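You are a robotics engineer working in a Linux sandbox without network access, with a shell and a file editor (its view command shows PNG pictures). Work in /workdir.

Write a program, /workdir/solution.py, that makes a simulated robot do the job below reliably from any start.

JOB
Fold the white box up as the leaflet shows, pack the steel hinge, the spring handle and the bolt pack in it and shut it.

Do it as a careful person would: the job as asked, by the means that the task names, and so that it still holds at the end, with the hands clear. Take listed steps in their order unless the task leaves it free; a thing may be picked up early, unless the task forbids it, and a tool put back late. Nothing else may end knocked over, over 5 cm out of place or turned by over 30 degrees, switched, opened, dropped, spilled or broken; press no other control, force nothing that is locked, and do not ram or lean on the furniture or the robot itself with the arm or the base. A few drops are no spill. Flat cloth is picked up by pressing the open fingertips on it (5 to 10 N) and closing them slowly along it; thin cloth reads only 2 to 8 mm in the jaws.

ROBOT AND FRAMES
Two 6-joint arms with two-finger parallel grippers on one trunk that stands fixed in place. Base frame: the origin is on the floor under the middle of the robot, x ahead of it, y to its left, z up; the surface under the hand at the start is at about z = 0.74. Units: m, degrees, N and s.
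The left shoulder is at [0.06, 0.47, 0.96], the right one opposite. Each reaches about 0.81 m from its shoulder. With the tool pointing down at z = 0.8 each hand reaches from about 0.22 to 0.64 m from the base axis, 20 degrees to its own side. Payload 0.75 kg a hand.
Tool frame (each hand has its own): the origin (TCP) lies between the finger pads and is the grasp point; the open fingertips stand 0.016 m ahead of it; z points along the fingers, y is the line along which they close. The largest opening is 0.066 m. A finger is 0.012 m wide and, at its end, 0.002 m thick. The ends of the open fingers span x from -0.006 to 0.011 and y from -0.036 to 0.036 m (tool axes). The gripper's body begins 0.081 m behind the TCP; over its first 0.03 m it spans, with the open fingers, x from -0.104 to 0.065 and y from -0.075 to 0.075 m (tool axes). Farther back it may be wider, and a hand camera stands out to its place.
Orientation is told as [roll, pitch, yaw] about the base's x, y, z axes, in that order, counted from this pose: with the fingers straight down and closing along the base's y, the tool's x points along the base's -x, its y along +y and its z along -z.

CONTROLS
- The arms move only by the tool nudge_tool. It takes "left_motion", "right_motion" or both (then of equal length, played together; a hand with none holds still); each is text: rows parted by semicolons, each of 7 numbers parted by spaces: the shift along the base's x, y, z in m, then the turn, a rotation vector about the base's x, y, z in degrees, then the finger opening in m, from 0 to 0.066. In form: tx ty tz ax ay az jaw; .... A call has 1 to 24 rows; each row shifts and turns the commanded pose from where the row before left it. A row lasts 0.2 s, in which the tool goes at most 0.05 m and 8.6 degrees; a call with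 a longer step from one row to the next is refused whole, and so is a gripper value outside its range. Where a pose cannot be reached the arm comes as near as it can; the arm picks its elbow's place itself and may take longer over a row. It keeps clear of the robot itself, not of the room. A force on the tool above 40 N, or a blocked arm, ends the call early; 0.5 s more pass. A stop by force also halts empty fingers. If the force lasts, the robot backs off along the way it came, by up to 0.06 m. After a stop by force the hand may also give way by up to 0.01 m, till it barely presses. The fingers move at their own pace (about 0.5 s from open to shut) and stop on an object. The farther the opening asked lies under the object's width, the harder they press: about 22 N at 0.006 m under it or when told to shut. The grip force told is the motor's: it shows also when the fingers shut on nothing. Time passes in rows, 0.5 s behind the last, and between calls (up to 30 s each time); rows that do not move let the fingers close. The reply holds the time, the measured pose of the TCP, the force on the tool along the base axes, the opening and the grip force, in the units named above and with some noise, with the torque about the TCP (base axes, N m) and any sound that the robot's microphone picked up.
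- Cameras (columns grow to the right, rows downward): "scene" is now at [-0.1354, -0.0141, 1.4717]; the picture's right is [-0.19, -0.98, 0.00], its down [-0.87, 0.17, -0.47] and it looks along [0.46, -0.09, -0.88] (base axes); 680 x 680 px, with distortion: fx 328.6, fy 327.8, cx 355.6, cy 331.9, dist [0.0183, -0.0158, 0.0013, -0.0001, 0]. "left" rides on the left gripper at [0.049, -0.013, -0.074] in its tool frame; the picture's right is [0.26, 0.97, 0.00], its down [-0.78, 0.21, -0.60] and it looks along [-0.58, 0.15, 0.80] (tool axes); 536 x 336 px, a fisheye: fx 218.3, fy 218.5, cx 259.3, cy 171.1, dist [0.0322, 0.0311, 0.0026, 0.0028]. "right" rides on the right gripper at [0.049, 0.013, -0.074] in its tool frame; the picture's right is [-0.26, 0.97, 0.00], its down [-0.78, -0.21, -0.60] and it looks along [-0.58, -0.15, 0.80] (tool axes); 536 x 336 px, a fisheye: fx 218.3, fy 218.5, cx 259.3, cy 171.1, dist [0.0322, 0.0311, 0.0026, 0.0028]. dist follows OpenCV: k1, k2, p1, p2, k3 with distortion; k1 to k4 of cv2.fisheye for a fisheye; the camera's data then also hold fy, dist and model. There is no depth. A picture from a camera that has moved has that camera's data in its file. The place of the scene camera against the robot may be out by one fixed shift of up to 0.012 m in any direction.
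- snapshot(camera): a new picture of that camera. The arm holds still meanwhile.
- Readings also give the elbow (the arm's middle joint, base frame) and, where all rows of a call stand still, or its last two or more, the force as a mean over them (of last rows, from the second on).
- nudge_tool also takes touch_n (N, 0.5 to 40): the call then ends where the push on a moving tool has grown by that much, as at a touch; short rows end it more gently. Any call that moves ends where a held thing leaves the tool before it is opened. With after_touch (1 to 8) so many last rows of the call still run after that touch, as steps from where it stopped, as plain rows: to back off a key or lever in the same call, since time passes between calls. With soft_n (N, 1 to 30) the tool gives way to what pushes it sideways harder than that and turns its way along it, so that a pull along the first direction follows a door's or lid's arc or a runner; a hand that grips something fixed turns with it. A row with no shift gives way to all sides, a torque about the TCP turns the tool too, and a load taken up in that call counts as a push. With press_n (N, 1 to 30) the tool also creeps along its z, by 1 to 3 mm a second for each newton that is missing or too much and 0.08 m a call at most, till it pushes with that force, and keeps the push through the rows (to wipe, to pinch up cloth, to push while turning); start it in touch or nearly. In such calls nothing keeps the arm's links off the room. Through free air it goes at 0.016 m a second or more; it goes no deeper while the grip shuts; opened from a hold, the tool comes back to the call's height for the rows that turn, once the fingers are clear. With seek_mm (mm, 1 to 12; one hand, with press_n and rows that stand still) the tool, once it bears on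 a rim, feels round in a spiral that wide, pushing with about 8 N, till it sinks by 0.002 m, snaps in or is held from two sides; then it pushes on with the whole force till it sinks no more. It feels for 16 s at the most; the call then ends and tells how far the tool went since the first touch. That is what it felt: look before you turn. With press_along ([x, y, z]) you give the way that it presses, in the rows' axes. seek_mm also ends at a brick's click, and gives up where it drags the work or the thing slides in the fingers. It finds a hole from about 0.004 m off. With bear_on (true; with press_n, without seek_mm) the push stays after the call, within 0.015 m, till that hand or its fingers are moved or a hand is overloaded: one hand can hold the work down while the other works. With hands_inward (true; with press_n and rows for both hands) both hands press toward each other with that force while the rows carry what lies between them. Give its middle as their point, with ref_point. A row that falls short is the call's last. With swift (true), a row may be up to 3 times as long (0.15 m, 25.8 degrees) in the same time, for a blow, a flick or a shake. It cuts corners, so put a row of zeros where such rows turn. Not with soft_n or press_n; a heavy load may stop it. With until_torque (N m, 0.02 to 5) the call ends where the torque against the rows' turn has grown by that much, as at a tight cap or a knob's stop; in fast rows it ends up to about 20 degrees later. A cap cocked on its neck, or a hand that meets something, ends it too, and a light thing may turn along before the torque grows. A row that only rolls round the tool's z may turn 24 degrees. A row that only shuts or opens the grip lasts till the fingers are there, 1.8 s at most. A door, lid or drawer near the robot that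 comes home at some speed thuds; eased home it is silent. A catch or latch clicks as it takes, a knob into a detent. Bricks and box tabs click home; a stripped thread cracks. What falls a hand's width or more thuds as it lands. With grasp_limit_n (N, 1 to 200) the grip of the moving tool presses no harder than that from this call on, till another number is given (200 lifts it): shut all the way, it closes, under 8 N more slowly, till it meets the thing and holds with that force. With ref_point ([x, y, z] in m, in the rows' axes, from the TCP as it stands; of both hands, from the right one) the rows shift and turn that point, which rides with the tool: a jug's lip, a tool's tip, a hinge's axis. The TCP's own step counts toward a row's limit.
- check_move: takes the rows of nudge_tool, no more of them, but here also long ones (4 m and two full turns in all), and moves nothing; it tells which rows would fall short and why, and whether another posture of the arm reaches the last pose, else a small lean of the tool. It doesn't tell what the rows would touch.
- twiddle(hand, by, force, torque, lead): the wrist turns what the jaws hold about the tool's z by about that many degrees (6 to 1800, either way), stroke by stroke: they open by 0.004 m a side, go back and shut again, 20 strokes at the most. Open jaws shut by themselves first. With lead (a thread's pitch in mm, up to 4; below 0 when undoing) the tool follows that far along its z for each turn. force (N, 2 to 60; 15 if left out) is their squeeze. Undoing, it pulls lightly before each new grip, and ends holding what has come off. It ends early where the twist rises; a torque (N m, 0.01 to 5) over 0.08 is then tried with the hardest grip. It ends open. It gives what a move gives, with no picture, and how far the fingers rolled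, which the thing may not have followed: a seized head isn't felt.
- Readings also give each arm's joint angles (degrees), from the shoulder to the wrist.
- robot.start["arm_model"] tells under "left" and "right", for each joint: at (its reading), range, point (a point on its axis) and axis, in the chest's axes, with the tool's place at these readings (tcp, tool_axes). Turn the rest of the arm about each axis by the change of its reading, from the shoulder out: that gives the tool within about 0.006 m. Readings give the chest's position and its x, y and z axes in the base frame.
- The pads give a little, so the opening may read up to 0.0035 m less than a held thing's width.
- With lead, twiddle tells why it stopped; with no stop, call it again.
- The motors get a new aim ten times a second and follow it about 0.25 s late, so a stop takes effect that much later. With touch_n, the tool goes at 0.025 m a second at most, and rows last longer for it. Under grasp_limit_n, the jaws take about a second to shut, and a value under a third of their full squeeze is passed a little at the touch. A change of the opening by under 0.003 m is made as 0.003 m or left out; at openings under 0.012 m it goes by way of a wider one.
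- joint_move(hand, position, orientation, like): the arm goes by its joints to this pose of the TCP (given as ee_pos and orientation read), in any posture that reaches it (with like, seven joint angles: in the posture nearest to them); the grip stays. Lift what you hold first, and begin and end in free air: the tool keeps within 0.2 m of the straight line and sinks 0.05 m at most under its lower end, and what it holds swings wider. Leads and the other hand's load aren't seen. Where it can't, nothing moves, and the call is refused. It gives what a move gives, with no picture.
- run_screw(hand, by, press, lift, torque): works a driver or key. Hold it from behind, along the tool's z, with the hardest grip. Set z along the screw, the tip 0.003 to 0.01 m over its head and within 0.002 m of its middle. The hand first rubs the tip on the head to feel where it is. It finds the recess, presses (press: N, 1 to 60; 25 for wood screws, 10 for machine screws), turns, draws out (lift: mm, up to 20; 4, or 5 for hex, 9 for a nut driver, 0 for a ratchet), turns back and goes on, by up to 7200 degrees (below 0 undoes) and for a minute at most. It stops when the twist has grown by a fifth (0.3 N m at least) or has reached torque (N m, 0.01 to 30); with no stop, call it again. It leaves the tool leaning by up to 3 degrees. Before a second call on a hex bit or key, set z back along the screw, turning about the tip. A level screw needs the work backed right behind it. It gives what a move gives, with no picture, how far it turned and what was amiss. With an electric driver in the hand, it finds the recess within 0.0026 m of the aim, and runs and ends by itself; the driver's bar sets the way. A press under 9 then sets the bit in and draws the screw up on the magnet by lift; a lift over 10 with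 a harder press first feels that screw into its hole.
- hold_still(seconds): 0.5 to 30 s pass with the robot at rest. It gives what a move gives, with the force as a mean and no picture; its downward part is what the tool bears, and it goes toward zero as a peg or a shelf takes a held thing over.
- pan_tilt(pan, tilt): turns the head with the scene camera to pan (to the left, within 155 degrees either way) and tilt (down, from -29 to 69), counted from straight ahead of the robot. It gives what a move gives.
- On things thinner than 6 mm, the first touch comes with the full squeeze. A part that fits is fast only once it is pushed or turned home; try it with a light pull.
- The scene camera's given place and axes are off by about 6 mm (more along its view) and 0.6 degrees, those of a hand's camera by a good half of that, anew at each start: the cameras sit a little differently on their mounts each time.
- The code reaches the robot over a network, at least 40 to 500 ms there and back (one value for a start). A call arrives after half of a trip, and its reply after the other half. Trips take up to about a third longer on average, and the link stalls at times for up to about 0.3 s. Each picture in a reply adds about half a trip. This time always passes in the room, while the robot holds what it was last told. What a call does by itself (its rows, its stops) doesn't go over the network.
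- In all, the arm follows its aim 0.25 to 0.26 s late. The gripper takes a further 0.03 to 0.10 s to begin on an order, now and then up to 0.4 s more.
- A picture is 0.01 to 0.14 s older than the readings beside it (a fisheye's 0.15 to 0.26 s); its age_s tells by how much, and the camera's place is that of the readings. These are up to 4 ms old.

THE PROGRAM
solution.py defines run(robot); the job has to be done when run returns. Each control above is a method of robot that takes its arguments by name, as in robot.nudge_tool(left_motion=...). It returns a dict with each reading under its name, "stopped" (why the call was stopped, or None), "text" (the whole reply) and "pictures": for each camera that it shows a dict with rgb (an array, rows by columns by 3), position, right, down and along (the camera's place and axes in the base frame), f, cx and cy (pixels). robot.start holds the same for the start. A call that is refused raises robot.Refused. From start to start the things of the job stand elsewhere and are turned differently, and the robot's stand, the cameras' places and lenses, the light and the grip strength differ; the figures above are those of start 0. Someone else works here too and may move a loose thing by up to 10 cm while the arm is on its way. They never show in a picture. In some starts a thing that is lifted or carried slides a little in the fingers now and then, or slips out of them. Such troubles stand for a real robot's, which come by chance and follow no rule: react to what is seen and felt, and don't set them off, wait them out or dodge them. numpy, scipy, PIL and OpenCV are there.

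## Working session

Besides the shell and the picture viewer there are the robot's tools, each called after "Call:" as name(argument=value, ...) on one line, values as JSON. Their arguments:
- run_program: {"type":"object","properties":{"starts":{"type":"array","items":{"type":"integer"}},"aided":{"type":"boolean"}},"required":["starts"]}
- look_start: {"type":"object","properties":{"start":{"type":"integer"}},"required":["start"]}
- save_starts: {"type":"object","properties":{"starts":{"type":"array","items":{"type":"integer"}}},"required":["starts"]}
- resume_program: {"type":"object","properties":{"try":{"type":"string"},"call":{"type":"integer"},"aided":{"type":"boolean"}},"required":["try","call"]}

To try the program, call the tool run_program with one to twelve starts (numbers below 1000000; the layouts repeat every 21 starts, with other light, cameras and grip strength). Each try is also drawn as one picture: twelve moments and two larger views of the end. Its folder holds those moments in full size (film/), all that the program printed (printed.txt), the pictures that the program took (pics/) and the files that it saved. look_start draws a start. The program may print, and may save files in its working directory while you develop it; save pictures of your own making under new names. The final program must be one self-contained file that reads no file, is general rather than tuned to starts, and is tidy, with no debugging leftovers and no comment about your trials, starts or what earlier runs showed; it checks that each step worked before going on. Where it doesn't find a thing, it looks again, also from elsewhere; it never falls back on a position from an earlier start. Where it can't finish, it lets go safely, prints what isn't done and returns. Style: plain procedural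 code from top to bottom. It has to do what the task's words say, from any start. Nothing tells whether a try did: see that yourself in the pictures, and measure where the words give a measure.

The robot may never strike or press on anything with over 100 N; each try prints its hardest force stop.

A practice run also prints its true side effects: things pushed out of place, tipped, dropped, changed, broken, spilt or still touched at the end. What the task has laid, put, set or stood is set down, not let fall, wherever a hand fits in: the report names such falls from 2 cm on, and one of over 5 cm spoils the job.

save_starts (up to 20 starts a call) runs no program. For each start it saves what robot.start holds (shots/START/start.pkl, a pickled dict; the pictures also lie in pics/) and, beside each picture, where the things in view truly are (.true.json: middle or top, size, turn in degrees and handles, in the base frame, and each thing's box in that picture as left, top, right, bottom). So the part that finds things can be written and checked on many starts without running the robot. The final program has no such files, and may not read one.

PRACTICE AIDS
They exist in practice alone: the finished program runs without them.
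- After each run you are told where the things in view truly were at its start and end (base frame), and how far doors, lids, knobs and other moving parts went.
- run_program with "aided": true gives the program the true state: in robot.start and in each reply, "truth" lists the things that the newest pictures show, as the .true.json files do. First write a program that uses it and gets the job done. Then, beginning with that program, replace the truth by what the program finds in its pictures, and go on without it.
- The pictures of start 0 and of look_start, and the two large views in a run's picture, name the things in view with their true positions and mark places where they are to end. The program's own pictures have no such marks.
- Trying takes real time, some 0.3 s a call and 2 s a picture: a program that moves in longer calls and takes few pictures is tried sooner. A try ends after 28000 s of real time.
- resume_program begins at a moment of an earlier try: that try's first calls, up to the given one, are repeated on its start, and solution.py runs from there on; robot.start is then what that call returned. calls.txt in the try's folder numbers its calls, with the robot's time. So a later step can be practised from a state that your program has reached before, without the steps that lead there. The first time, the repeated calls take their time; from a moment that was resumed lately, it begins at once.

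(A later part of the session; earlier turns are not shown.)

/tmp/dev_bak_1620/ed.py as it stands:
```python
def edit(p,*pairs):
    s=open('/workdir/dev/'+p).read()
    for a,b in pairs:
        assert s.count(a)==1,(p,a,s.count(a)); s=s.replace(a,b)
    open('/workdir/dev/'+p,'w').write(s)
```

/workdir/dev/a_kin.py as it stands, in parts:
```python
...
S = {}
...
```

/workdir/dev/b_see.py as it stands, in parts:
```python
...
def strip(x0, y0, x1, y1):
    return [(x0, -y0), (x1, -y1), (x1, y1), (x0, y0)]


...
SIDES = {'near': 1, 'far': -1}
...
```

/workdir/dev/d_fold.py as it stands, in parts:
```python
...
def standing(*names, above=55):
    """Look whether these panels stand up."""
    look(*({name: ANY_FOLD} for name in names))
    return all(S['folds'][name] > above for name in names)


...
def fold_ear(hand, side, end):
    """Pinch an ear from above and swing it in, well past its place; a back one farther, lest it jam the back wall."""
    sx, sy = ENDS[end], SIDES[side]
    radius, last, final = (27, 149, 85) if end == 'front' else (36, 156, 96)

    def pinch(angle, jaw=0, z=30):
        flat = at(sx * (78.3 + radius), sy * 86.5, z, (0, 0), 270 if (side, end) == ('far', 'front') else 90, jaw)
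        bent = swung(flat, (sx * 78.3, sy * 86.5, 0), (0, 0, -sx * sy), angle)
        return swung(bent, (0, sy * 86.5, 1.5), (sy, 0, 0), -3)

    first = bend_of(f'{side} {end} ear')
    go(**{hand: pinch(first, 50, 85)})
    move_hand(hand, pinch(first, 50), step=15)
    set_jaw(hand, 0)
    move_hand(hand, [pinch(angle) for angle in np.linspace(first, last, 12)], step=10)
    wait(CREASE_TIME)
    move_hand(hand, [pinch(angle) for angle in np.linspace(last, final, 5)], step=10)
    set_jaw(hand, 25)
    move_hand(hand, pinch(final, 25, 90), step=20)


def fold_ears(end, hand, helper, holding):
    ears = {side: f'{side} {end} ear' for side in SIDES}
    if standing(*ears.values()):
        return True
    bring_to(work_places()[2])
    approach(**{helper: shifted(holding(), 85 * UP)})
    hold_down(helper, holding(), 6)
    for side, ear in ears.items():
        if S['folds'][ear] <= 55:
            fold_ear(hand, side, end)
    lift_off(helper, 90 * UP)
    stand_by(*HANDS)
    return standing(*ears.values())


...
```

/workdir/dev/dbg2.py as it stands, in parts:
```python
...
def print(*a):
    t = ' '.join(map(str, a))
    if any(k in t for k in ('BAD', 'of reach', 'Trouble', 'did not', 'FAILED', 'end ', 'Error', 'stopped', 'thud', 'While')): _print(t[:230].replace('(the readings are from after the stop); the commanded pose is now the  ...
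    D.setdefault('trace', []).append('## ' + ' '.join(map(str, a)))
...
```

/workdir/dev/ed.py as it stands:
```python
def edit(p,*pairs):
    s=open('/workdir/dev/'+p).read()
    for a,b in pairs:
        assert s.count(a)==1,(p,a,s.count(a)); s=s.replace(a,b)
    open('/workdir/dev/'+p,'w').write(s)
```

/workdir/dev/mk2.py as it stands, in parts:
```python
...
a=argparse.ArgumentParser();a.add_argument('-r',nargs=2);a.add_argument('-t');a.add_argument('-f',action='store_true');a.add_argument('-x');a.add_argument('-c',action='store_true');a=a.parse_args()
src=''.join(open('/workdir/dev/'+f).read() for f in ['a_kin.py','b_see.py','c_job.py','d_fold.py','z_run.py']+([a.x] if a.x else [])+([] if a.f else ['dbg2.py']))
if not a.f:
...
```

```bash
cd /workdir/dev; python3 - <<'E'
import glob,re,collections
c=collections.Counter(); cf=collections.Counter()
for f in sorted(glob.glob('../runs/0[789]*/trace.txt')):
    for l in open(f):
        if 'look' in l and 'RB~' in l and '|' in l:
            a,b=l.split('|')[:2]
            for k in ('RB','LB'):
                m=re.search(k+r'~(\d+)',a); t=re.search(k+r'(\d+)',b)
                if m and t: 
                    d=int(m.group(1))-int(t.group(1)); c[k,d]+=1
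                    if abs(d)>5: print(f,l.strip()[:120])
        if 'look' in l and 'RF~' in l and '|' in l:
            a,b=l.split('|')[:2]
            for k in ('RF','LF'):
                m=re.search(k+r'~(\d+)',a); t=re.search(k+r'(\d+)',b)
                if m and t: cf[k,int(t.group(1))]+=1
print(sorted(c.items())); print(sorted(cf.items()))
E
sed -n 1,400p a_kin.py
```

```text
[(('LB', -2), 2), (('LB', -1), 16), (('LB', 0), 26), (('LB', 1), 9), (('LB', 2), 1), (('LB', 3), 1), (('RB', -3), 1), (('RB', -2), 6), (('RB', -1), 20), (('RB', 0), 7), (('RB', 1), 1), (('RB', 2), 15), (('RB', 3), 5)]
[(('LF', 85), 8), (('LF', 86), 42), (('LF', 87), 3), (('RF', 80), 6), (('RF', 81), 15), (('RF', 82), 23), (('RF', 83), 8), (('RF', 84), 1)]
"""Fold a flat roll-front mailer box with two arms, pack three parts in it and shut it.

Places on the box are in mm, in its own axes: x toward the front wall, y toward the near side, z up.
Places on the table are in m, as (along, across): along its near edge and away from that edge.
A pose is (TCP, tool axes, finger opening).
"""
import re
from itertools import chain, product

import cv2
import numpy as np
from scipy.ndimage import map_coordinates
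from scipy.optimize import least_squares
from scipy.spatial import cKDTree
from scipy.spatial.distance import cdist
from scipy.spatial.transform import Rotation

HANDS = ('left', 'right')
SHOULDER = {'left': np.array([0.06, 0.47, 0.96]), 'right': np.array([0.06, -0.47, 0.96])}
UPPER_ARM, FOREARM, WRIST, TIP = 0.306, 0.300, 0.200, 0.016
ELBOW_CRANK, SHOULDER_END = 11.31, 69.7
OPEN = 66
TABLE = 0.74
DECK_FRONT, DECK_TOP = 0.18, 0.833
FINGERS_DOWN = np.diag([-1.0, 1.0, -1.0])
DOWN = [0, 0, -1]
UP = np.array([0, 0, 1.0])

# Degrees by which the soft joints trail their command and rest beyond it.
FRICTION = np.array([0.07, 0.80, 0.45, 0.25, 0.30, 0.15])
SAG = {'left': np.array([0, 1.15, 0.8, 0, 0.05, 0]), 'right': np.array([0, 0.85, 0.25, 0, 0.1, 0])}

# The robot, its latest reply, and all that has been measured so far.
S = {}


# ---------------------------------------------------------------- geometry and kinematics

def cos(deg):
    return np.cos(np.radians(deg))


def sin(deg):
    return np.sin(np.radians(deg))


def heading_of(v):
    return np.degrees(np.arctan2(v[1], v[0]))


def wrap(deg, period=360):
    return (deg + period / 2) % period - period / 2


def unit(v):
    return v / np.linalg.norm(v, axis=-1, keepdims=True)


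def rot(axis, deg):
    x, y, z = axis
    cross = np.array([[0, -z, y], [z, 0, -x], [-y, x, 0]])
    return np.eye(3) + sin(deg) * cross + (1 - cos(deg)) * cross @ cross


def rx(deg):
    c, s = cos(deg), sin(deg)
    return np.array([[1, 0, 0], [0, c, -s], [0, s, c]])


def ry(deg):
    c, s = cos(deg), sin(deg)
    return np.array([[c, 0, s], [0, 1, 0], [-s, 0, c]])


def rz(deg):
    c, s = cos(deg), sin(deg)
    return np.array([[c, -s, 0], [s, c, 0], [0, 0, 1]])


def on_table(along, across, height=0.0):
    """Base coordinates of places on the table, which stands at 45 degrees to the robot."""
    return np.stack(np.broadcast_arrays((along + across) * cos(45), (along - across) * cos(45), TABLE + height), -1)


def table_place(point):
    return (point[..., 0] + point[..., 1]) * cos(45), (point[..., 0] - point[..., 1]) * cos(45)


def links(hand, q):
    """Elbow, wrist, tool axes, and the axes of the four joints that gravity loads."""
    side = 1 if hand == 'right' else -1
    waist = rz(side * q[0])
    elbow = SHOULDER[hand] + UPPER_ARM * waist @ ry(q[1] + ELBOW_CRANK)[:, 2]
    forearm = waist @ ry(q[1] + q[2] - 90) @ rx(side * q[3])
    flange = forearm @ ry(q[4]) @ rx(side * q[5])
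    axes = np.array([waist[:, 1], waist[:, 1], side * forearm[:, 0], forearm[:, 1]])
    return elbow, elbow + FOREARM * forearm[:, 0], flange[:, ::-1] * [-1, 1, 1], axes


def forward(hand, q):
    _, wrist, axes, _ = links(hand, q)
    return wrist + WRIST * axes[:, 2], axes


def inverse(hand, tcp, axes):
    side = 1 if hand == 'right' else -1
    wrist = tcp - WRIST * axes[:, 2] - SHOULDER[hand]
    far = min(np.linalg.norm(wrist), UPPER_ARM + FOREARM - 1e-4)
    at_shoulder = np.degrees(np.arccos((UPPER_ARM ** 2 + far ** 2 - FOREARM ** 2) / (2 * UPPER_ARM * far)))
    at_elbow = np.degrees(np.arccos((UPPER_ARM ** 2 + FOREARM ** 2 - far ** 2) / (2 * UPPER_ARM * FOREARM)))
    upper = heading_of((wrist[2], np.hypot(*wrist[:2]))) - at_shoulder
    m = (rz(heading_of(wrist)) @ ry(upper + 90 - at_elbow)).T @ (axes[:, ::-1] * [1, 1, -1])
    return np.array([side * heading_of(wrist), upper - ELBOW_CRANK, 180 + ELBOW_CRANK - at_elbow,
                     side * heading_of((-m[2, 0], m[1, 0])), np.degrees(np.arccos(np.clip(m[0, 0], -1, 1))),
                     side * heading_of((m[0, 2], m[0, 1]))])


def gravity(hand, q):
    """The torque (N m) of the arm's own weight on its second to fifth joints."""
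    elbow, wrist, axes, joint_axes = links(hand, q)
    shoulder = SHOULDER[hand]
    grip = 8.8 * 0.08 * axes[:, 2]
    fore = grip + (8.8 + 7.8 / 2) * (wrist - elbow)
    upper = fore + (8.8 + 7.8 + 7.8 / 2) * (elbow - shoulder)
    levers = np.array([upper, fore, grip, grip])
    return levers[:, 0] * joint_axes[:, 1] - levers[:, 1] * joint_axes[:, 0]


def joint_error(errors, load):
    """True less read joint angles, from an arm's offsets and its give under that load."""
    return errors[:6] + np.r_[0, errors[6:10] * load, 0]


def reading(hand):
    axes = Rotation.from_euler('xyz', S['reply'][hand + '_orientation'], degrees=True).as_matrix() @ FINGERS_DOWN
    return np.array(S['reply'][hand + '_ee_pos'], float), axes


def opening(hand):
    return 1000 * S['reply'][hand + '_opening']


def true_joints(hand):
    q = inverse(hand, *reading(hand))
    return q + joint_error(S['errors'][hand], gravity(hand, q))


def actual(hand):
    return forward(hand, true_joints(hand))


def ease(hand, pose):
    """How far (in mm, or their like in degrees) a pose lies inside what the arm does well."""
    q = inverse(hand, *pose[:2])
    far = np.linalg.norm(pose[0] - WRIST * pose[1][:, 2] - SHOULDER[hand])
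    return min(1000 * (UPPER_ARM + FOREARM - far), 2 * (SHOULDER_END - 0.7 - q[1]), 120 - abs(q[3]),
               2 * (q[4] - 12), 2 * (118 - q[4]), 168 - abs(q[5]))


def balls(hand, q, jaw):
    """Middles and radii of balls that cover the gripper and the forearm."""
    elbow, wrist, axes, _ = links(hand, q)
    finger = ((1, 12, 4), (5, -5, 8), (9, -25, 12), (14, -45, 16), (18, -65, 20))
    parts = [(0, side * (jaw / 2 + out), z, radius) for side in (-1, 1) for out, z, radius in finger]
    parts += [(0, y, -97, 22) for y in (-55, -28, 0, 28, 55)]
    parts += [(52, 13 if hand == 'right' else -13, -81, 23), (30, 0, -90, 12), (-80, 0, -110, 30),
              (-50, 0, -130, 20), (0, 0, -130, 30), (0, 0, -165, 30), (0, 0, -200, 35)]
    parts = np.array(parts) / 1000
    middles = wrist + (parts[:, :3] + WRIST * UP) @ axes.T
    return np.r_[middles, np.linspace(wrist, elbow, 11)[1:]], np.r_[parts[:, 3], [0.035] * 10]


# ---------------------------------------------------------------- poses

def tool_axes(toward, lean, closing):
    """Fingers that lean with their tips toward a heading and, before leaning, close along another."""
    return rot((sin(toward), -cos(toward), 0), lean) @ rz(closing - 90) @ FINGERS_DOWN


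def tips_at(point, axes, jaw):
    return point - TIP * axes[:, 2], axes, jaw


def box_point(point):
    middle, heading = S['box']
    return middle + np.asarray(point, float) @ rz(heading).T / 1000


def in_box_axes(point):
    middle, heading = S['box']
    return (point - middle) @ rz(heading) * 1000


def at(x, y, z, lean, closing, jaw=0, finger=0):
    """The fingertips' middle, or the tip on one side of the tool's y, at a place on the box."""
    heading = S['box'][1]
    axes = tool_axes(heading + heading_of(lean), np.hypot(*lean), heading + closing)
    return tips_at(box_point((x, y, z)) - finger * jaw / 2000 * axes[:, 1], axes, jaw)


def pointing(point, along, closing, jaw=0):
    """The fingertips at a place on the box, pointing and closing along two directions in its axes."""
    return tips_at(box_point(point), rz(S['box'][1]) @ np.c_[np.cross(closing, along), closing, along], jaw)


def shifted(pose, by):
    return (pose[0] + rz(S['box'][1]) @ by / 1000,) + pose[1:]


def swung(pose, point, axis, deg):
    """The pose swung about a line of the box."""
    pivot, turn = box_point(point), rot(rz(S['box'][1]) @ axis, deg)
    return pivot + turn @ (pose[0] - pivot), turn @ pose[1], pose[2]


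def between(a, b, part):
    turn = Rotation.from_matrix(b[1] @ a[1].T).as_rotvec()
    return a[0] + (b[0] - a[0]) * part, Rotation.from_rotvec(turn * part).as_matrix() @ a[1], b[2]


def steps_between(a, b, step, turn):
    angle = np.degrees(Rotation.from_matrix(b[1] @ a[1].T).magnitude())
    return max(1, int(np.ceil(max(1000 * np.linalg.norm(b[0] - a[0]) / step, angle / turn) - 1e-6)))


# ---------------------------------------------------------------- motion

def command(hand, pose):
    """What to tell the arm so that it truly comes to the pose."""
    q = inverse(hand, *pose[:2])
    q = q - joint_error(S['errors'][hand], gravity(hand, q)) - SAG[hand] + FRICTION * S['way'][hand]
    q[1] = min(q[1], SHOULDER_END)
    return forward(hand, q) + (pose[2],)


def take_stock(hand):
    """Go on from where the arm is, as it does itself after a stop."""
    S['way'][hand] = np.zeros(6)
    S['aim'][hand] = actual(hand) + (S['aim'][hand][2],)
    S['told'][hand] = command(hand, S['aim'][hand])


def settle(hand):
    """In free air, command a pose outright, so that the rows again count from a known one."""
    tcp, axes = actual(hand)
    S['way'][hand] = np.zeros(6)
    S['aim'][hand] = tcp + 0.003 * UP, axes, S['aim'][hand][2]
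    told = S['told'][hand] = command(hand, S['aim'][hand])
    angles = Rotation.from_matrix(told[1] @ FINGERS_DOWN).as_euler('xyz', degrees=True)
    S['reply'] = S['robot'].joint_move(hand=hand, position=told[0].tolist(), orientation=angles.tolist(),
                                       like=list(S['reply'][hand + '_joint angles']))


def plan_rows(paths, step, turn):
    """The commands, row by row, that lead the hands along their paths, each with its waypoint's number."""
    rows, before = [], {hand: S['told'][hand] for hand in paths}
    for k in range(max(map(len, paths.values()))):
        legs = {hand: (S['aim'][hand], path[min(k, len(path) - 1)]) for hand, path in paths.items()}
        count = max(steps_between(a, b, step, turn) for a, b in legs.values())
        for i in range(1, count + 1):
            after = {}
            for hand, (a, b) in legs.items():
                pose = between(a, b, i / count)
                travel = inverse(hand, *pose[:2]) - inverse(hand, *S['aim'][hand][:2])
                S['way'][hand] = np.clip(S['way'][hand] + travel / 0.15, -1, 1)
                S['aim'][hand] = pose
                after[hand] = command(hand, pose)
            parts = max(steps_between(before[hand], after[hand], 49, 8.5) for hand in paths)
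            rows += [(k, {hand: between(before[hand], after[hand], j / parts) for hand in paths})
                     for j in range(1, parts + 1)]
            before = after
    return rows


def row_text(hand, pose):
    tcp, axes, _ = S['told'][hand]
    S['told'][hand] = pose
    turn = Rotation.from_matrix(pose[1] @ axes.T).as_rotvec(degrees=True)
    return ' '.join('%.6f' % v for v in (*(pose[0] - tcp), *turn, pose[2] / 1000))


def move(left=None, right=None, step=30, turn=7, rest=0, **options):
    """Lead one hand or both to a pose, or through a list of poses, by step mm and turn degrees a row."""
    paths = {hand: path if isinstance(path, list) else [path] for hand, path in zip(HANDS, (left, right)) if path}
    rows = plan_rows(paths, step, turn)
    rows += rows[-1:] * rest
    for first in range(0, len(rows), 24):
        batch = rows[first:first + 24]
        motions = {hand + '_motion': '; '.join(row_text(hand, row[hand]) for _, row in batch) for hand in paths}
        reply = S['reply'] = S['robot'].nudge_tool(**motions, **options)
        S['heard'] += re.findall(r'heard: (.*)', reply['text'])
        ended = re.search(r'(stopped in|out of reach.*?) row (\d+)', reply['text'])
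        if not reply['stopped'] and not ended:
            continue
        for hand in paths:
            take_stock(hand)
        if reply['stopped'] and 'left the tool' not in reply['text']:
            raise RuntimeError(reply['stopped'])
        done = batch[min(int(ended.group(2)), len(batch)) - 1][0]
        remaining = {hand: path[min(done, len(path) - 1):] for hand, path in paths.items()}
        if not reply['stopped']:
            if any(np.linalg.norm(path[0][0] - actual(hand)[0]) > 0.02 for hand, path in remaining.items()):
                raise RuntimeError('a pose was out of reach')
            remaining = {hand: path[1:] for hand, path in remaining.items()}
        if any(remaining.values()):
            move(**remaining, step=step, turn=turn, rest=rest, **options)
        return


def go(**goals):
    """Travel evenly in the joints, and no lower than the line between both ends."""
    paths = {}
    for hand, goal in goals.items():
        start = S['aim'][hand]
        q0, q1 = inverse(hand, *start[:2]), inverse(hand, *goal[:2])
        paths[hand] = []
        for part in np.linspace(0, 1, int(np.abs(q1 - q0).max() / 15) + 2)[1:-1]:
            tcp, axes = forward(hand, q0 + (q1 - q0) * part)
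            tcp[2] = max(tcp[2], start[0][2] + (goal[0][2] - start[0][2]) * part)
            paths[hand].append((tcp, axes, goal[2]))
        paths[hand].append(goal)
    move(**paths, step=40, turn=8)


def move_hand(hand, path, **options):
    move(**{hand: path}, **options)


def set_jaw(hand, jaw):
    move_hand(hand, S['aim'][hand][:2] + (jaw,), rest=3 if jaw == 0 else 2)


def servo(hand, path):
    """Follow a path against a light load, making up for the arm's give."""
    extra, most = np.zeros(3), np.array([0.012, 0.012, 0.005])
    for pose in path:
        move_hand(hand, (pose[0] + extra,) + pose[1:], step=6)
        lag = pose[0] - actual(hand)[0]
        if np.linalg.norm(lag) > 0.024:
            raise RuntimeError('the hand is held up')
        extra = np.clip(extra + 0.7 * lag, -most, most)


def wait(seconds):
    S['reply'] = S['robot'].hold_still(seconds=seconds)


def feel_down(hand, path, force=2):
    """Follow a path to a little above a surface, then sink till the hand bears on it."""
    move_hand(hand, path, step=12)
    move_hand(hand, path[-1], rest=10, press_n=force, press_along=DOWN)


def hold_down(hand, pose, force):
    """From above, press the fingertips on the card and keep up the push; the card creeps along with them."""
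    move_hand(hand, [shifted(pose, 20 * UP), pose], step=12)
    before = actual(hand)[0]
    move_hand(hand, pose, rest=3, press_n=force, press_along=DOWN, bear_on=True)
    S['box'] = S['box'][0] + 0.8 * (actual(hand)[0] - before) * (1, 1, 0), S['box'][1]


def lift_off(hand, by):
    move_hand(hand, shifted(S['aim'][hand], by), step=15)
    settle(hand)
```

```bash
cd /workdir/dev; python3 - <<'E'
from ed import edit
edit('d_fold.py',
('''    """Pinch an ear from above and swing it in, well past its place; a back one farther, lest it jam the back wall."""''',
 '''    """Pinch an ear from above, swing it in well past its place, and bring it back."""'''),
("""    ears = {side: f'{side} {end} ear' for side in SIDES}
    if standing(*ears.values()):
        return True
""","""    \"\"\"A back ear has to stand square, or it jams the back wall.\"\"\"
    ears, enough = {side: f'{side} {end} ear' for side in SIDES}, 55 if end == 'front' else 82
    if standing(*ears.values(), above=enough):
        return True
"""),
("""        if S['folds'][ear] <= 55:
""","""        if S['folds'][ear] <= enough:
"""),
("""    return standing(*ears.values())
""","""    return standing(*ears.values(), above=enough)
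"""))
E
cat dbg2.py; ls *.py; sed -n 36,44p ../runs/086_start1035/calls.txt | cut -c1-400; grep -n "!!" ../runs/07[89]*/trace.txt ../runs/08*/trace.txt | grep "40 N" | cut -c1-90
```

```text
import pickle, base64, traceback, time
T = {}; LOG = []; STATES = {}; D = {'calls': 0}
SHORT = {'right side': 'RS', 'left side': 'LS', 'right front ear': 'RF', 'left front ear': 'LF', 'right back ear': 'RB', 'left back ear': 'LB', 'front wall': 'FW', 'wall top': 'WT', 'inner wall': 'IW', 'back wall': 'BW', 'lid': 'LID', 'left lid wing': 'LW', 'right lid wing': 'RW', 'lid flap': 'FL'}
MINE = dict(zip(['near side', 'far side', 'near front ear', 'far front ear', 'near back ear', 'far back ear', 'front wall', 'wall top', 'inner wall', 'back wall', 'lid', 'far wing', 'near wing', 'flap'], SHORT.values()))
def fmt(v, f='%.0f'): return ','.join(f % x for x in np.ravel(v))
def light(): return {k: v for k, v in S.items() if k not in ('robot', 'reply', 'surveys')}
def slim(r): return {k: v for k, v in r.items() if k not in ('pictures', 'text', 'truth', 'arm_model')}
class Proxy:
    def __init__(s, r): s.r = r; s.start = r.start; s.Refused = r.Refused
    def __getattr__(s, k):
        def f(**kw):
            rep = getattr(s.r, k)(**kw); D['calls'] += 1
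            for t in rep.get('truth', []): T[t['name'].replace('white box ', '')] = t
            D['fresh'] = [t['name'].replace('white box ', '') for t in rep.get('truth', [])]
            if k == 'snapshot': LOG.append({'snap': kw['camera'], 'n': D['calls'], 'step': D.get('step'), 'pic': rep['pictures'][kw['camera']], 'rep': slim(S['reply']), 'T': dict(T), 'S': pickle.dumps(light())})
            else:
                odd = [l[:160] for l in rep['text'].split('\n') if l and not l.startswith(('clock', 'left_', 'right_', 'chest', 'head', 'stops so far')) and 'joints allow' not in l]
                if odd: print('   !!', D['calls'], odd)
            return rep
        return f
def true_box():
    t = T['white box']; return np.array([*t['centre'][:2], 0.74]), wrap(t['yaw'] - 90.0)
def tstate():
    if 'white box' not in T: return ''
    c, a = true_box()
    return 's%.0f n%.0f a%.0f%s ' % (*(1000 * np.array(table_place(c))), a, ' TILT%s' % T['white box']['tilt'] if T['white box']['tilt'] else '') + ' '.join('%s%.0f' % (v, T[k]['now']) for k, v in SHORT.items() if k in T and abs(T[k]['now']) > 1.5)
def hook(name, after):
    f = globals()[name]
    def g(*a, **k):
        r = f(*a, **k); after(r, *a, **k); return r
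    globals()[name] = g
TRUE = {n: k for n, v in MINE.items() for k, w in SHORT.items() if v == w}
def on_look(r, *scans, **k):
    e = ''; notes = []
    if 'white box' in T:
        off = offset_from(true_box())
        if D['step'] in ('first_survey', 'clear_the_way', 'tow', 'second_survey'): S['base'] = off
        e = fmt(off - S['base'])
        if CHEAT and np.abs(off - S['base']).max() > 6:
            c, a = true_box(); S['box'] = c + on_table(*S['base'][:2] / 1000) - on_table(0, 0), a + S['base'][2]; e += ' BADBOX'
    for n in [n for sc in scans for n in sc]:
        t = T.get(TRUE[n], {}).get('now'); bad = t is not None and abs(max(t, 0) - S['folds'][n]) > 13 and TRUE[n] in D['fresh'] and not (n == 'flap' and D['step'] in ('tuck_flap', 'press_lid'))
        if len(scans[0].get(n, 'xx')) == 1: continue
        notes.append('%s~%.0f%s' % (MINE[n], S['folds'][n], '(BAD)' if bad else ''))
        if bad and CHEAT: S['folds'][n] = t
    line = '%3d look %s %s %s | %s' % (D['calls'], r['camera'][0], e, ' '.join(notes), tstate())
    if line[4:] != D.get('lastlook'): print(line)
    D['lastlook'] = line[4:]
def on_move(r, left=None, right=None, **k):
    s = '%3d   %s' % (D['calls'], tstate())
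    for h, p in zip(HANDS, (left, right)):
        if p:
            tcp, R = actual(h); a = S['box'][1]
            s += ' | %s %s e %s F %s j%.0f L%.0f' % (h[0], fmt(in_box_axes(tcp + TIP * R[:, 2])), fmt(rz(-a) @ (tcp - S['aim'][h][0]) * 1000), fmt(rz(-a) @ S['reply'][h + '_contact_force']), opening(h), np.degrees(np.arcsin((rz(-a) @ R[:, 2])[0])))
    D.setdefault('trace', []).append(s)
def on_cal(r):
    S['base'] = offset_from(true_box()) if 'white box' in T else 0
    print('    cal views', [len(seen) for _, seen in S['surveys']], 'base', fmt(S['base'], '%.1f'), 'edge %.3f' % S.get('edge', 0))
def on_carry(r, name, hand, turn, lean, goal, *a):
    style = (turn, lean)
    t = T.get(name); print('%3d carry %s %s %s to %s' % (D['calls'], name, hand, style, fmt(1000 * np.array(table_place(goal[0])))), 'was off ' + fmt((np.array(t['centre'][:2]) - goal[0][:2]) * 1000) if t else '')
hook('look', on_look); hook('move', on_move); hook('calibrate', on_cal); hook('carry_part', on_carry)
_print = print
def print(*a):
    t = ' '.join(map(str, a))
    if any(k in t for k in ('BAD', 'of reach', 'Trouble', 'did not', 'FAILED', 'end ', 'Error', 'stopped', 'thud', 'While')): _print(t[:230].replace('(the readings are from after the stop); the commanded pose is now the measured one', ''))
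    D.setdefault('trace', []).append('## ' + ' '.join(map(str, a)))
def run(robot):
    robot = Proxy(robot); names = [f.__name__ for _, f in STEPS]; todo = STAGES or names
    try:
        if RESUME:
            S.update(pickle.loads(base64.b64decode(RESUME[1][min(RESUME[1], key=lambda c: abs(c - robot.start['clock']))]))); D['calls'] = S.pop('calls'); S.update(robot=robot, reply=robot.start, surveys=[]); S.setdefault('missed', [])
            todo = STAGES or names[names.index(RESUME[0]):]
        else: begin(robot)
        for name in todo:
            STATES[name] = pickle.dumps(dict(light(), calls=D['calls'])); D['step'] = name; print('==', name, D['calls'])
            if not carry_out(name, globals()[name]): print('FAILED', name); break
        STATES['end'] = pickle.dumps(dict(light(), calls=D['calls']))
    except Exception: print(traceback.format_exc()[-900:])
    print('end', D['calls'], tstate(), ' '.join(S['heard']))
    pickle.dump(LOG, open('log.pkl', 'wb')); pickle.dump(STATES, open('states.pkl', 'wb')); open('trace.txt', 'w').write('\n'.join(D.get('trace', [])))
    if not RESUME: pickle.dump([(b, [({k: v for k, v in view.items() if not (isinstance(v, np.ndarray) and v.ndim == 2)}, m) for view, m in seen]) for b, seen in S['surveys']], open('surveys.pkl', 'wb'))

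def on_front(r): print('%3d front %s | %s' % (D['calls'], [S['folds'][k] for k in ('front wall', 'wall top', 'inner wall')], tstate()) + ('' if abs(r[0] - T['front wall']['now']) < 15 and abs(r[1] - T['wall top']['now']) < 20 else ' BAD'))
hook('measure_front', on_front)
a_kin.py
an1.py
an2.py
an3.py
an4.py
an5.py
an6.py
an7.py
an8.py
b_see.py
c_job.py
cam.py
core.py
d_fold.py
dbg.py
dbg2.py
dry.py
e1.py
e2.py
e3.py
e4.py
e5.py
e6.py
e6_full.py
ed.py
fit0.py
g1.py
g2.py
g3.py
g4.py
g5.py
g6.py
geo.py
kin.py
lay.py
lg.py
lib0.py
mk.py
mk2.py
mont.py
opt.py
t1.py
t10.py
t11.py
t11b.py
t12.py
t13.py
t14.py
t15.py
t16.py
t17.py
t18.py
t19.py
t2.py
t20.py
t21.py
t22.py
t23.py
t24.py
t25.py
t26.py
t27.py
t28.py
t29.py
t3.py
t30.py
t31.py
t32.py
t33.py
t34.py
t35.py
t36.py
t37.py
t38.py
t4.py
t5.py
t6.py
t7.py
t8.py
t9.py
tb.py
v1.py
v2.py
x1.py
x2.py
x_views.py
z_run.py
36 59.1 s nudge_tool
37 60.4 s hold_still
38 60.6 s snapshot
39 63.6 s nudge_tool
40 66.6 s nudge_tool
41 67.6 s nudge_tool
42 68.8 s nudge_tool
43 70.8 s nudge_tool
44 72.9 s nudge_tool
../runs/078_start367/trace.txt:27:##    !! 52 ['stopped in row 1 (left hand): the force on
../runs/078_start76/trace.txt:368:##    !! 463 ['stopped in row 16 (right hand): the force
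../runs/081_start713/trace.txt:63:##    !! 96 ['stopped in row 5 (right hand): the force o
../runs/083_start531/trace.txt:9:##    !! 429 ['stopped in row 8 (right hand): the force o
../runs/086_start1035/trace.txt:19:##    !! 41 ['stopped in row 1 (left hand): the force o
../runs/086_start884/trace.txt:63:##    !! 96 ['stopped in row 8 (right hand): the force o
```

```bash
cd /workdir; cat > solution.py <<'E'
import numpy as np
def show(r,tag):
    t=[x for x in r.get('truth',[]) if 'handle' in x['name']]
    print(tag,np.round(np.array(r['left_ee_pos'])*1000,1),r['left_contact_force'],r['left_opening'],r['left_grasp_force'],r['stopped'], [(x['centre'],x['yaw'],x.get('tilt')) for x in t])
def run(robot):
    show(robot.start,'start')
    r=robot.snapshot(camera='left')
    for j in (48,43,38,33,28,23,18,0):
        r=robot.nudge_tool(left_motion='0 0 0 0 0 0 %f'%(j/1000)); show(r,j)
        r=robot.snapshot(camera='left')
E
sed -n 20,32p runs/078_start367/trace.txt | cut -c1-160
```

```text
 42   s103 n398 a55  | r 290,45,3 e -2,0,-15 F -1,1,2 j32 L31
 43   s103 n398 a55  | r 267,45,112 e -3,1,-21 F 10,-2,-2 j32 L31
 45   s103 n398 a55  | r -184,-60,243 e -2,1,3 F 3,-1,0 j66 L13
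##  45 carry spring handle right (0, (32, 28)) to 270,580 was off -28,301
 47   s103 n398 a55  | l 405,24,106 e 1,-1,1 F -2,7,2 j66 L-28
 50   s103 n398 a55  | l 352,-18,21 e 1,-1,1 F -1,10,2 j66 L-28
 51   s103 n398 a55  | l 353,-19,5 e 2,-2,-15 F 1,9,6 j66 L-28
##    !! 52 ['stopped in row 1 (left hand): the force on the tool passed its limit at 40 N (the readings are from after the stop); the commanded pose is now the
## Trouble while trying to clear_the_way: stopped in row 1 (left hand): the force on the tool passed its limit at 40 N (the readings are from after the stop); t
 53   s103 n398 a55  | l 355,-27,14 e 2,-7,8 F -1,6,-0 j58 L-27
 54   s103 n398 a55  | l 380,0,64 e -1,-6,13 F 1,-11,-5 j58 L-27
 55   s103 n398 a55  | l 380,-0,120 e -1,-7,12 F 0,-3,-4 j58 L-28
 57   s103 n398 a55  | l 386,348,228 e 0,-1,8 F -0,-4,-0 j66 L1
```

Call:
resume_program(try="086_start1035", call=40, aided=true)

```text
start 1035: the program ran to its end; ended at 79 s after 17 calls; force stops 0; side effects: kit handle is still touched; picture: runs/092_start1035/film.png
truly, at the start (base frame, m): white box middle [0.354, -0.123, 0.741], turned 127.0 degrees; steel hinge middle [0.456, 0.101, 0.749], turned -140.0 degrees; white box inside top [0.352, -0.124, 0.743], turned 127.0 degrees; spring handle middle [0.555, 0.053, 0.752], turned -167.0 degrees; bolt pack middle [0.596, -0.177, 0.75], turned -115.0 degrees; white box right front ear middle [0.373, 0.032, 0.741], turned to -0.0 degrees (shut 90.0, open 0.0); white box left side middle [0.421, -0.214, 0.741], turned to -0.0 degrees (shut 90.0, open 0.0); white box left back ear middle [0.335, -0.278, 0.741], turned to 0.0 degrees (shut 90.0, open 0.0); white box back wall middle [0.267, -0.187, 0.741], turned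 to -0.0 degrees (shut 90.0, open 0.0); white box right side middle [0.286, -0.032, 0.741], turned to -0.0 degrees (shut 90.0, open 0.0); white box left front ear middle [0.507, -0.149, 0.741], turned to -0.0 degrees (shut 90.0, open 0.0); white box front wall middle [0.441, -0.058, 0.741], turned to -0.0 degrees (shut 90.0, open 0.0); white box wall top middle [0.465, -0.04, 0.741], turned to -0.0 degrees (shut 90.0, open 0.0); white box inner wall middle [0.488, -0.023, 0.741], turned to -0.0 degrees (shut 90.0, open 0.0); white box left lid wing middle [0.243, -0.333, 0.741], turned to 0.0 degrees (shut 90.0, open 0.0); white box lid middle [0.184, -0.249, 0.741], turned to 0.0 degrees (shut 90.0, open 0.0)
truly, at the end (base frame, m): white box middle [0.354, -0.123, 0.741], turned 127.0 degrees; steel hinge middle [0.456, 0.101, 0.749], turned -140.0 degrees; white box inside top [0.352, -0.124, 0.743], turned 127.0 degrees; spring handle middle [0.556, 0.051, 0.752], turned -171.0 degrees; bolt pack middle [0.596, -0.177, 0.75], turned -115.0 degrees; white box inner wall middle [0.488, -0.023, 0.741], turned to -0.0 degrees (shut 90.0, open 0.0); white box wall top middle [0.465, -0.04, 0.741], turned to -0.0 degrees (shut 90.0, open 0.0); white box front wall middle [0.441, -0.058, 0.741], turned to -0.0 degrees (shut 90.0, open 0.0); white box right front ear middle [0.373, 0.032, 0.741], turned to -0.0 degrees (shut 90.0, open 0.0); white box left front ear middle [0.507, -0.149, 0.741], turned to -0.0 degrees (shut 90.0, open 0.0); white box left lid wing middle [0.243, -0.333, 0.741], turned to 0.0 degrees (shut 90.0, open 0.0); white box left back ear middle [0.335, -0.278, 0.741], turned to 0.0 degrees (shut 90.0, open 0.0); white box right side middle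 [0.286, -0.032, 0.741], turned to -0.0 degrees (shut 90.0, open 0.0); white box left side middle [0.421, -0.214, 0.741], turned to -0.0 degrees (shut 90.0, open 0.0); white box lid middle [0.184, -0.249, 0.741], turned to 0.0 degrees (shut 90.0, open 0.0); leaflet middle [0.56, -0.476, 0.873], turned -134.0 degrees
truly, parts that move: white box right front ear turns from 90 (shut) to 0 (open) degrees: -0 at the start, -0 to -0 on the way, -0 at the end; white box left side turns from 90 (shut) to 0 (open) degrees: -0 at the start, -0 to -0 on the way, -0 at the end; white box left back ear turns from 90 (shut) to 0 (open) degrees: 0 at the start, 0 to 0 on the way, 0 at the end; white box back wall turns from 90 (shut) to 0 (open) degrees: -0 at the start, -0 to -0 on the way, -0 at the end; white box right side turns from 90 (shut) to 0 (open) degrees: -0 at the start, -0 to -0 on the way, -0 at the end; white box left front ear turns from 90 (shut) to 0 (open) degrees: -0 at the start, -0 to -0 on the way, -0 at the end; white box front wall turns from 90 (shut) to 0 (open) degrees: -0 at the start, -0 to -0 on the way, -0 at the end; white box wall top turns from 90 (shut) to 0 (open) degrees: -0 at the start, -0 to -0 on the way, -0 at the end
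start [551.7  47.7 758.4] [-7.1, 6.0, 8.7] 0.0536 2.0 None [([0.555, 0.053, 0.752], -167.0, 0)]
48 [552.1  48.1 758.3] [-5.4, 3.9, 9.4] 0.049 3.2 None [([0.555, 0.053, 0.752], -167.0, 0)]
43 [552.4  48.4 758.4] [-6.8, 5.1, 9.1] 0.0442 2.9 None [([0.555, 0.053, 0.752], -167.0, 0)]
38 [552.6  48.8 758.4] [-9.4, 8.7, 10.5] 0.0393 2.8 None [([0.555, 0.053, 0.752], -167.0, 0)]
33 [553.   49.2 758.1] [-4.4, 2.1, 8.0] 0.0343 2.6 None [([0.555, 0.053, 0.752], -167.0, 0)]
28 [553.2  50.3 758.3] [-10.7, 9.5, 8.6] 0.0292 2.7 None [([0.555, 0.053, 0.752], -167.0, 0)]
23 [554.1  49.8 758.4] [-6.8, 7.0, 7.1] 0.0246 11.4 None [([0.556, 0.052, 0.752], -169.0, 0)]
18 [554.8  49.2 758.6] [-5.7, 5.5, 5.6] 0.0237 21.6 None [([0.556, 0.051, 0.752], -171.0, 1)]
0 [554.8  49.2 758.6] [-5.6, 5.7, 5.3] 0.0237 21.8 None [([0.556, 0.051, 0.752], -171.0, 1)]
```

```bash
cd /workdir; cat > solution.py <<'E'
import numpy as np
def show(r,tag):
    t=[x for x in r.get('truth',[]) if 'handle' in x['name']]
    print(tag,np.round(np.array(r['left_ee_pos'])*1000,1),r['left_contact_force'],r['left_opening'],r['left_grasp_force'],r['stopped'], [(x['centre'],x['yaw'],x.get('tilt')) for x in t])
def run(robot):
    r=robot.nudge_tool(left_motion=';'.join('0 0 0 0 0 0 %f'%(j/1000) for j in (0,0,0,0))); show(r,0); print(r['text'][:1500])
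E
```

```text
(no output)
```

Call:
resume_program(try="086_start1035", call=40)

```text
start 1035: the program ran to its end; ended at 68 s after 1 calls; force stops 1, the hardest at 40 N; side effects: none; picture: runs/093_start1035/film.png
truly, at the start (base frame, m): white box middle [0.354, -0.123, 0.741], turned 127.0 degrees; steel hinge middle [0.456, 0.101, 0.749], turned -140.0 degrees; white box inside top [0.352, -0.124, 0.743], turned 127.0 degrees; spring handle middle [0.555, 0.053, 0.752], turned -167.0 degrees; bolt pack middle [0.596, -0.177, 0.75], turned -115.0 degrees; white box right front ear middle [0.373, 0.032, 0.741], turned to -0.0 degrees (shut 90.0, open 0.0); white box left side middle [0.421, -0.214, 0.741], turned to -0.0 degrees (shut 90.0, open 0.0); white box left back ear middle [0.335, -0.278, 0.741], turned to 0.0 degrees (shut 90.0, open 0.0); white box back wall middle [0.267, -0.187, 0.741], turned to -0.0 degrees (shut 90.0, open 0.0); white box right side middle [0.286, -0.032, 0.741], turned to -0.0 degrees (shut 90.0, open 0.0); white box left front ear middle [0.507, -0.149, 0.741], turned to -0.0 degrees (shut 90.0, open 0.0); white box front wall middle [0.441, -0.058, 0.741], turned to -0.0 degrees (shut 90.0, open 0.0); white box wall top middle [0.465, -0.04, 0.741], turned to -0.0 degrees (shut 90.0, open 0.0); white box inner wall middle [0.488, -0.023, 0.741], turned to -0.0 degrees (shut 90.0, open 0.0); white box left lid wing middle [0.243, -0.333, 0.741], turned to 0.0 degrees (shut 90.0, open 0.0); white box lid middle [0.184, -0.249, 0.741], turned to 0.0 degrees (shut 90.0, open 0.0)
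truly, at the end (base frame, m): white box middle [0.354, -0.123, 0.741], turned 127.0 degrees; steel hinge middle [0.456, 0.101, 0.749], turned -140.0 degrees; white box inside top [0.352, -0.124, 0.743], turned 127.0 degrees; spring handle middle [0.556, 0.052, 0.752], turned -170.0 degrees; bolt pack middle [0.596, -0.177, 0.75], turned -115.0 degrees; white box inner wall middle [0.488, -0.023, 0.741], turned to -0.0 degrees (shut 90.0, open 0.0); white box wall top middle [0.465, -0.04, 0.741], turned to -0.0 degrees (shut 90.0, open 0.0); white box front wall middle [0.441, -0.058, 0.741], turned to -0.0 degrees (shut 90.0, open 0.0); white box right front ear middle [0.373, 0.032, 0.741], turned to -0.0 degrees (shut 90.0, open 0.0); white box left front ear middle [0.507, -0.149, 0.741], turned to -0.0 degrees (shut 90.0, open 0.0); white box left lid wing middle [0.243, -0.333, 0.741], turned to 0.0 degrees (shut 90.0, open 0.0); white box right side middle [0.286, -0.032, 0.741], turned to -0.0 degrees (shut 90.0, open 0.0); white box left back ear middle [0.335, -0.278, 0.741], turned to 0.0 degrees (shut 90.0, open 0.0); white box left side middle [0.421, -0.214, 0.741], turned to -0.0 degrees (shut 90.0, open 0.0); white box lid middle [0.184, -0.249, 0.741], turned to 0.0 degrees (shut 90.0, open 0.0); leaflet middle [0.56, -0.476, 0.873], turned -134.0 degrees
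truly, parts that move: white box right front ear turns from 90 (shut) to 0 (open) degrees: -0 at the start, -0 to -0 on the way, -0 at the end; white box left side turns from 90 (shut) to 0 (open) degrees: -0 at the start, -0 to -0 on the way, -0 at the end; white box left back ear turns from 90 (shut) to 0 (open) degrees: 0 at the start, 0 to 0 on the way, 0 at the end; white box back wall turns from 90 (shut) to 0 (open) degrees: -0 at the start, -0 to -0 on the way, -0 at the end; white box right side turns from 90 (shut) to 0 (open) degrees: -0 at the start, -0 to -0 on the way, -0 at the end; white box left front ear turns from 90 (shut) to 0 (open) degrees: -0 at the start, -0 to -0 on the way, -0 at the end; white box front wall turns from 90 (shut) to 0 (open) degrees: -0 at the start, -0 to -0 on the way, -0 at the end; white box wall top turns from 90 (shut) to 0 (open) degrees: -0 at the start, -0 to -0 on the way, -0 at the end
0 [553.4  48.9 758.3] [6.0, -7.5, 3.0] 0.0398 0.4 stopped in row 1 (left hand): the force on the tool passed its limit at 40 N (the readings are from after the stop); the commanded pose is now the measured one []
clock: 67.6
left_ee_pos: [0.5534, 0.0489, 0.7583]
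left_orientation: [-3.9, -32.1, 4.9]
left_contact_force: [6.0, -7.5, 3.0]
left_mean force: [-7.81, 7.07, 8.27]
left_moment: [0.26, 0.11, 0.15]
left_opening: 0.0398
left_grasp_force: 0.4
left_joint angles: [47.1, 62.3, 0.0, 51.1, -31.0, 46.9, 68.5]
left_elbow: [0.26, 0.2549, 1.0471]
right_ee_pos: [0.2931, -0.3922, 1.0017]
right_orientation: [-0.2, -15.5, 18.2]
right_contact_force: [-1.5, 0.6, -0.3]
right_mean force: [1.59, 0.44, -1.19]
right_moment: [0.0, -0.09, 0.02]
right_opening: 0.066
right_grasp_force: 0.1
right_joint angles: [18.7, -30.8, 0.0, 131.2, -0.3, 64.2, 0.5]
right_elbow: [-0.0369, -0.5032, 1.2481]
left joints allow a turn about the tool's z of: [240.0, -100.0]
chest position: [0.0001, 0.0, 0.96]
chest axes: [[1.0, 0.0, 0.0001], [0.0, 1.0, 0.0], [-0.0001, 0.0, 1.0]]
head pan, tilt: [-11.3, 45.8]
stops so far: 1, the hardest at 40 N
stopped in row 1 (left hand): the force on the tool passed its limit at 40 N (the readings are from after the stop); the commanded pose is now the measured one
```

```bash
cd /workdir; cat > solution.py <<'E'
import numpy as np
def show(r,tag):
    print(tag,np.round(np.array(r['left_ee_pos'])*1000,1),r['left_contact_force'],r['left_opening'],r['left_grasp_force'],r['stopped'],r['clock'])
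def run(robot):
    r=robot.nudge_tool(left_motion=';'.join('0 0 0 0 0 0 %f'%(j/1000) for j in (48,43,38,33,28,23,18,0,0,0,0))); show(r,0)
E
```

```text
(no output)
```

Call:
resume_program(try="086_start1035", call=40)

```text
start 1035: the program ran to its end; ended at 70 s after 1 calls; force stops 0; side effects: kit handle is still touched; picture: runs/094_start1035/film.png
truly, at the start (base frame, m): white box middle [0.354, -0.123, 0.741], turned 127.0 degrees; steel hinge middle [0.456, 0.101, 0.749], turned -140.0 degrees; white box inside top [0.352, -0.124, 0.743], turned 127.0 degrees; spring handle middle [0.555, 0.053, 0.752], turned -167.0 degrees; bolt pack middle [0.596, -0.177, 0.75], turned -115.0 degrees; white box right front ear middle [0.373, 0.032, 0.741], turned to -0.0 degrees (shut 90.0, open 0.0); white box left side middle [0.421, -0.214, 0.741], turned to -0.0 degrees (shut 90.0, open 0.0); white box left back ear middle [0.335, -0.278, 0.741], turned to 0.0 degrees (shut 90.0, open 0.0); white box back wall middle [0.267, -0.187, 0.741], turned to -0.0 degrees (shut 90.0, open 0.0); white box right side middle [0.286, -0.032, 0.741], turned to -0.0 degrees (shut 90.0, open 0.0); white box left front ear middle [0.507, -0.149, 0.741], turned to -0.0 degrees (shut 90.0, open 0.0); white box front wall middle [0.441, -0.058, 0.741], turned to -0.0 degrees (shut 90.0, open 0.0); white box wall top middle [0.465, -0.04, 0.741], turned to -0.0 degrees (shut 90.0, open 0.0); white box inner wall middle [0.488, -0.023, 0.741], turned to -0.0 degrees (shut 90.0, open 0.0); white box left lid wing middle [0.243, -0.333, 0.741], turned to 0.0 degrees (shut 90.0, open 0.0); white box lid middle [0.184, -0.249, 0.741], turned to 0.0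 degrees (shut 90.0, open 0.0)
truly, at the end (base frame, m): white box middle [0.354, -0.123, 0.741], turned 127.0 degrees; steel hinge middle [0.456, 0.101, 0.749], turned -140.0 degrees; white box inside top [0.352, -0.124, 0.743], turned 127.0 degrees; spring handle middle [0.556, 0.05, 0.752], turned -171.0 degrees; bolt pack middle [0.596, -0.177, 0.75], turned -115.0 degrees; white box inner wall middle [0.488, -0.023, 0.741], turned to -0.0 degrees (shut 90.0, open 0.0); white box wall top middle [0.465, -0.04, 0.741], turned to -0.0 degrees (shut 90.0, open 0.0); white box front wall middle [0.441, -0.058, 0.741], turned to -0.0 degrees (shut 90.0, open 0.0); white box right front ear middle [0.373, 0.032, 0.741], turned to -0.0 degrees (shut 90.0, open 0.0); white box left front ear middle [0.507, -0.149, 0.741], turned to -0.0 degrees (shut 90.0, open 0.0); white box left lid wing middle [0.243, -0.333, 0.741], turned to 0.0 degrees (shut 90.0, open 0.0); white box left back ear middle [0.335, -0.278, 0.741], turned to 0.0 degrees (shut 90.0, open 0.0); white box right side middle [0.286, -0.032, 0.741], turned to -0.0 degrees (shut 90.0, open 0.0); white box left side middle [0.421, -0.214, 0.741], turned to -0.0 degrees (shut 90.0, open 0.0); white box lid middle [0.184, -0.249, 0.741], turned to 0.0 degrees (shut 90.0, open 0.0); leaflet middle [0.56, -0.476, 0.873], turned -134.0 degrees
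truly, parts that move: white box right front ear turns from 90 (shut) to 0 (open) degrees: -0 at the start, -0 to -0 on the way, -0 at the end; white box left side turns from 90 (shut) to 0 (open) degrees: -0 at the start, -0 to -0 on the way, -0 at the end; white box left back ear turns from 90 (shut) to 0 (open) degrees: 0 at the start, 0 to 0 on the way, 0 at the end; white box back wall turns from 90 (shut) to 0 (open) degrees: -0 at the start, -0 to -0 on the way, -0 at the end; white box right side turns from 90 (shut) to 0 (open) degrees: -0 at the start, -0 to -0 on the way, -0 at the end; white box left front ear turns from 90 (shut) to 0 (open) degrees: -0 at the start, -0 to -0 on the way, -0 at the end; white box front wall turns from 90 (shut) to 0 (open) degrees: -0 at the start, -0 to -0 on the way, -0 at the end; white box wall top turns from 90 (shut) to 0 (open) degrees: -0 at the start, -0 to -0 on the way, -0 at the end
0 [554.5  48.1 758.5] [-6.2, 6.3, 6.0] 0.0237 22.9 None 69.6
```

Call:
resume_program(try="078_start367", call=51)

```text
start 367: the program ran to its end; ended at 88 s after 1 calls; force stops 0; side effects: kit handle is still touched; picture: runs/095_start367/film.png
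truly, at the start (base frame, m): white box middle [0.354, -0.209, 0.741], turned 145.0 degrees; steel hinge middle [0.363, 0.011, 0.749], turned -115.0 degrees; white box inside top [0.353, -0.211, 0.743], turned 145.0 degrees; spring handle middle [0.484, 0.043, 0.752], turned -123.0 degrees; bolt pack middle [0.587, -0.056, 0.75], turned -158.0 degrees; white box left side middle [0.446, -0.275, 0.741], turned to -0.0 degrees (shut 90.0, open 0.0); white box left back ear middle [0.384, -0.362, 0.741], turned to 0.0 degrees (shut 90.0, open 0.0); white box right front ear middle [0.324, -0.056, 0.741], turned to -0.0 degrees (shut 90.0, open 0.0); white box back wall middle [0.291, -0.297, 0.741], turned to -0.0 degrees (shut 90.0, open 0.0); white box left front ear middle [0.508, -0.187, 0.741], turned to -0.0 degrees (shut 90.0, open 0.0); leaflet middle [0.641, -0.421, 0.873], turned -134.0 degrees; white box inner wall middle [0.451, -0.073, 0.741], turned to -0.0 degrees (shut 90.0, open 0.0); white box front wall middle [0.417, -0.121, 0.741], turned to -0.0 degrees (shut 90.0, open 0.0); white box left lid wing middle [0.313, -0.443, 0.741], turned to 0.0 degrees (shut 90.0, open 0.0); white box wall top middle [0.434, -0.097, 0.741], turned to -0.0 degrees (shut 90.0, open 0.0); white box lid middle [0.231, -0.381, 0.741], turned to 0.0 degrees (shut 90.0, open 0.0)
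truly, at the end (base frame, m): white box middle [0.354, -0.209, 0.741], turned 145.0 degrees; steel hinge middle [0.363, 0.011, 0.749], turned -115.0 degrees; white box inside top [0.353, -0.211, 0.743], turned 145.0 degrees; spring handle middle [0.574, 0.083, 0.752], turned -83.0 degrees; bolt pack middle [0.587, -0.056, 0.75], turned -158.0 degrees; white box inner wall middle [0.451, -0.073, 0.741], turned to -0.0 degrees (shut 90.0, open 0.0); white box wall top middle [0.434, -0.097, 0.741], turned to -0.0 degrees (shut 90.0, open 0.0); white box front wall middle [0.417, -0.121, 0.741], turned to -0.0 degrees (shut 90.0, open 0.0); white box left lid wing middle [0.313, -0.443, 0.741], turned to 0.0 degrees (shut 90.0, open 0.0); white box lid middle [0.231, -0.381, 0.741], turned to 0.0 degrees (shut 90.0, open 0.0); white box left front ear middle [0.508, -0.187, 0.741], turned to -0.0 degrees (shut 90.0, open 0.0); white box back wall middle [0.291, -0.297, 0.741], turned to -0.0 degrees (shut 90.0, open 0.0); white box left back ear middle [0.384, -0.362, 0.741], turned to 0.0 degrees (shut 90.0, open 0.0); white box right front ear middle [0.324, -0.056, 0.741], turned to -0.0 degrees (shut 90.0, open 0.0); white box lid flap middle [0.174, -0.461, 0.741], turned to 0.0 degrees (shut 90.0, open 0.0); white box right lid wing middle [0.146, -0.324, 0.741], turned to 0.0 degrees (shut 90.0, open 0.0)
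truly, parts that move: white box left side turns from 90 (shut) to 0 (open) degrees: -0 at the start, -0 to -0 on the way, -0 at the end; white box left back ear turns from 90 (shut) to 0 (open) degrees: 0 at the start, 0 to 0 on the way, 0 at the end; white box right front ear turns from 90 (shut) to 0 (open) degrees: -0 at the start, -0 to -0 on the way, -0 at the end; white box back wall turns from 90 (shut) to 0 (open) degrees: -0 at the start, -0 to -0 on the way, -0 at the end; white box left front ear turns from 90 (shut) to 0 (open) degrees: -0 at the start, -0 to -0 on the way, -0 at the end; white box inner wall turns from 90 (shut) to 0 (open) degrees: -0 at the start, -0 to -0 on the way, -0 at the end; white box front wall turns from 90 (shut) to 0 (open) degrees: -0 at the start, -0 to -0 on the way, -0 at the end; white box left lid wing turns from 90 (shut) to 0 (open) degrees: 0 at the start, 0 to 0 on the way, 0 at the end
0 [577.2  77.4 761.2] [-3.9, 2.1, 4.4] 0.023 22.9 None 88.0
```

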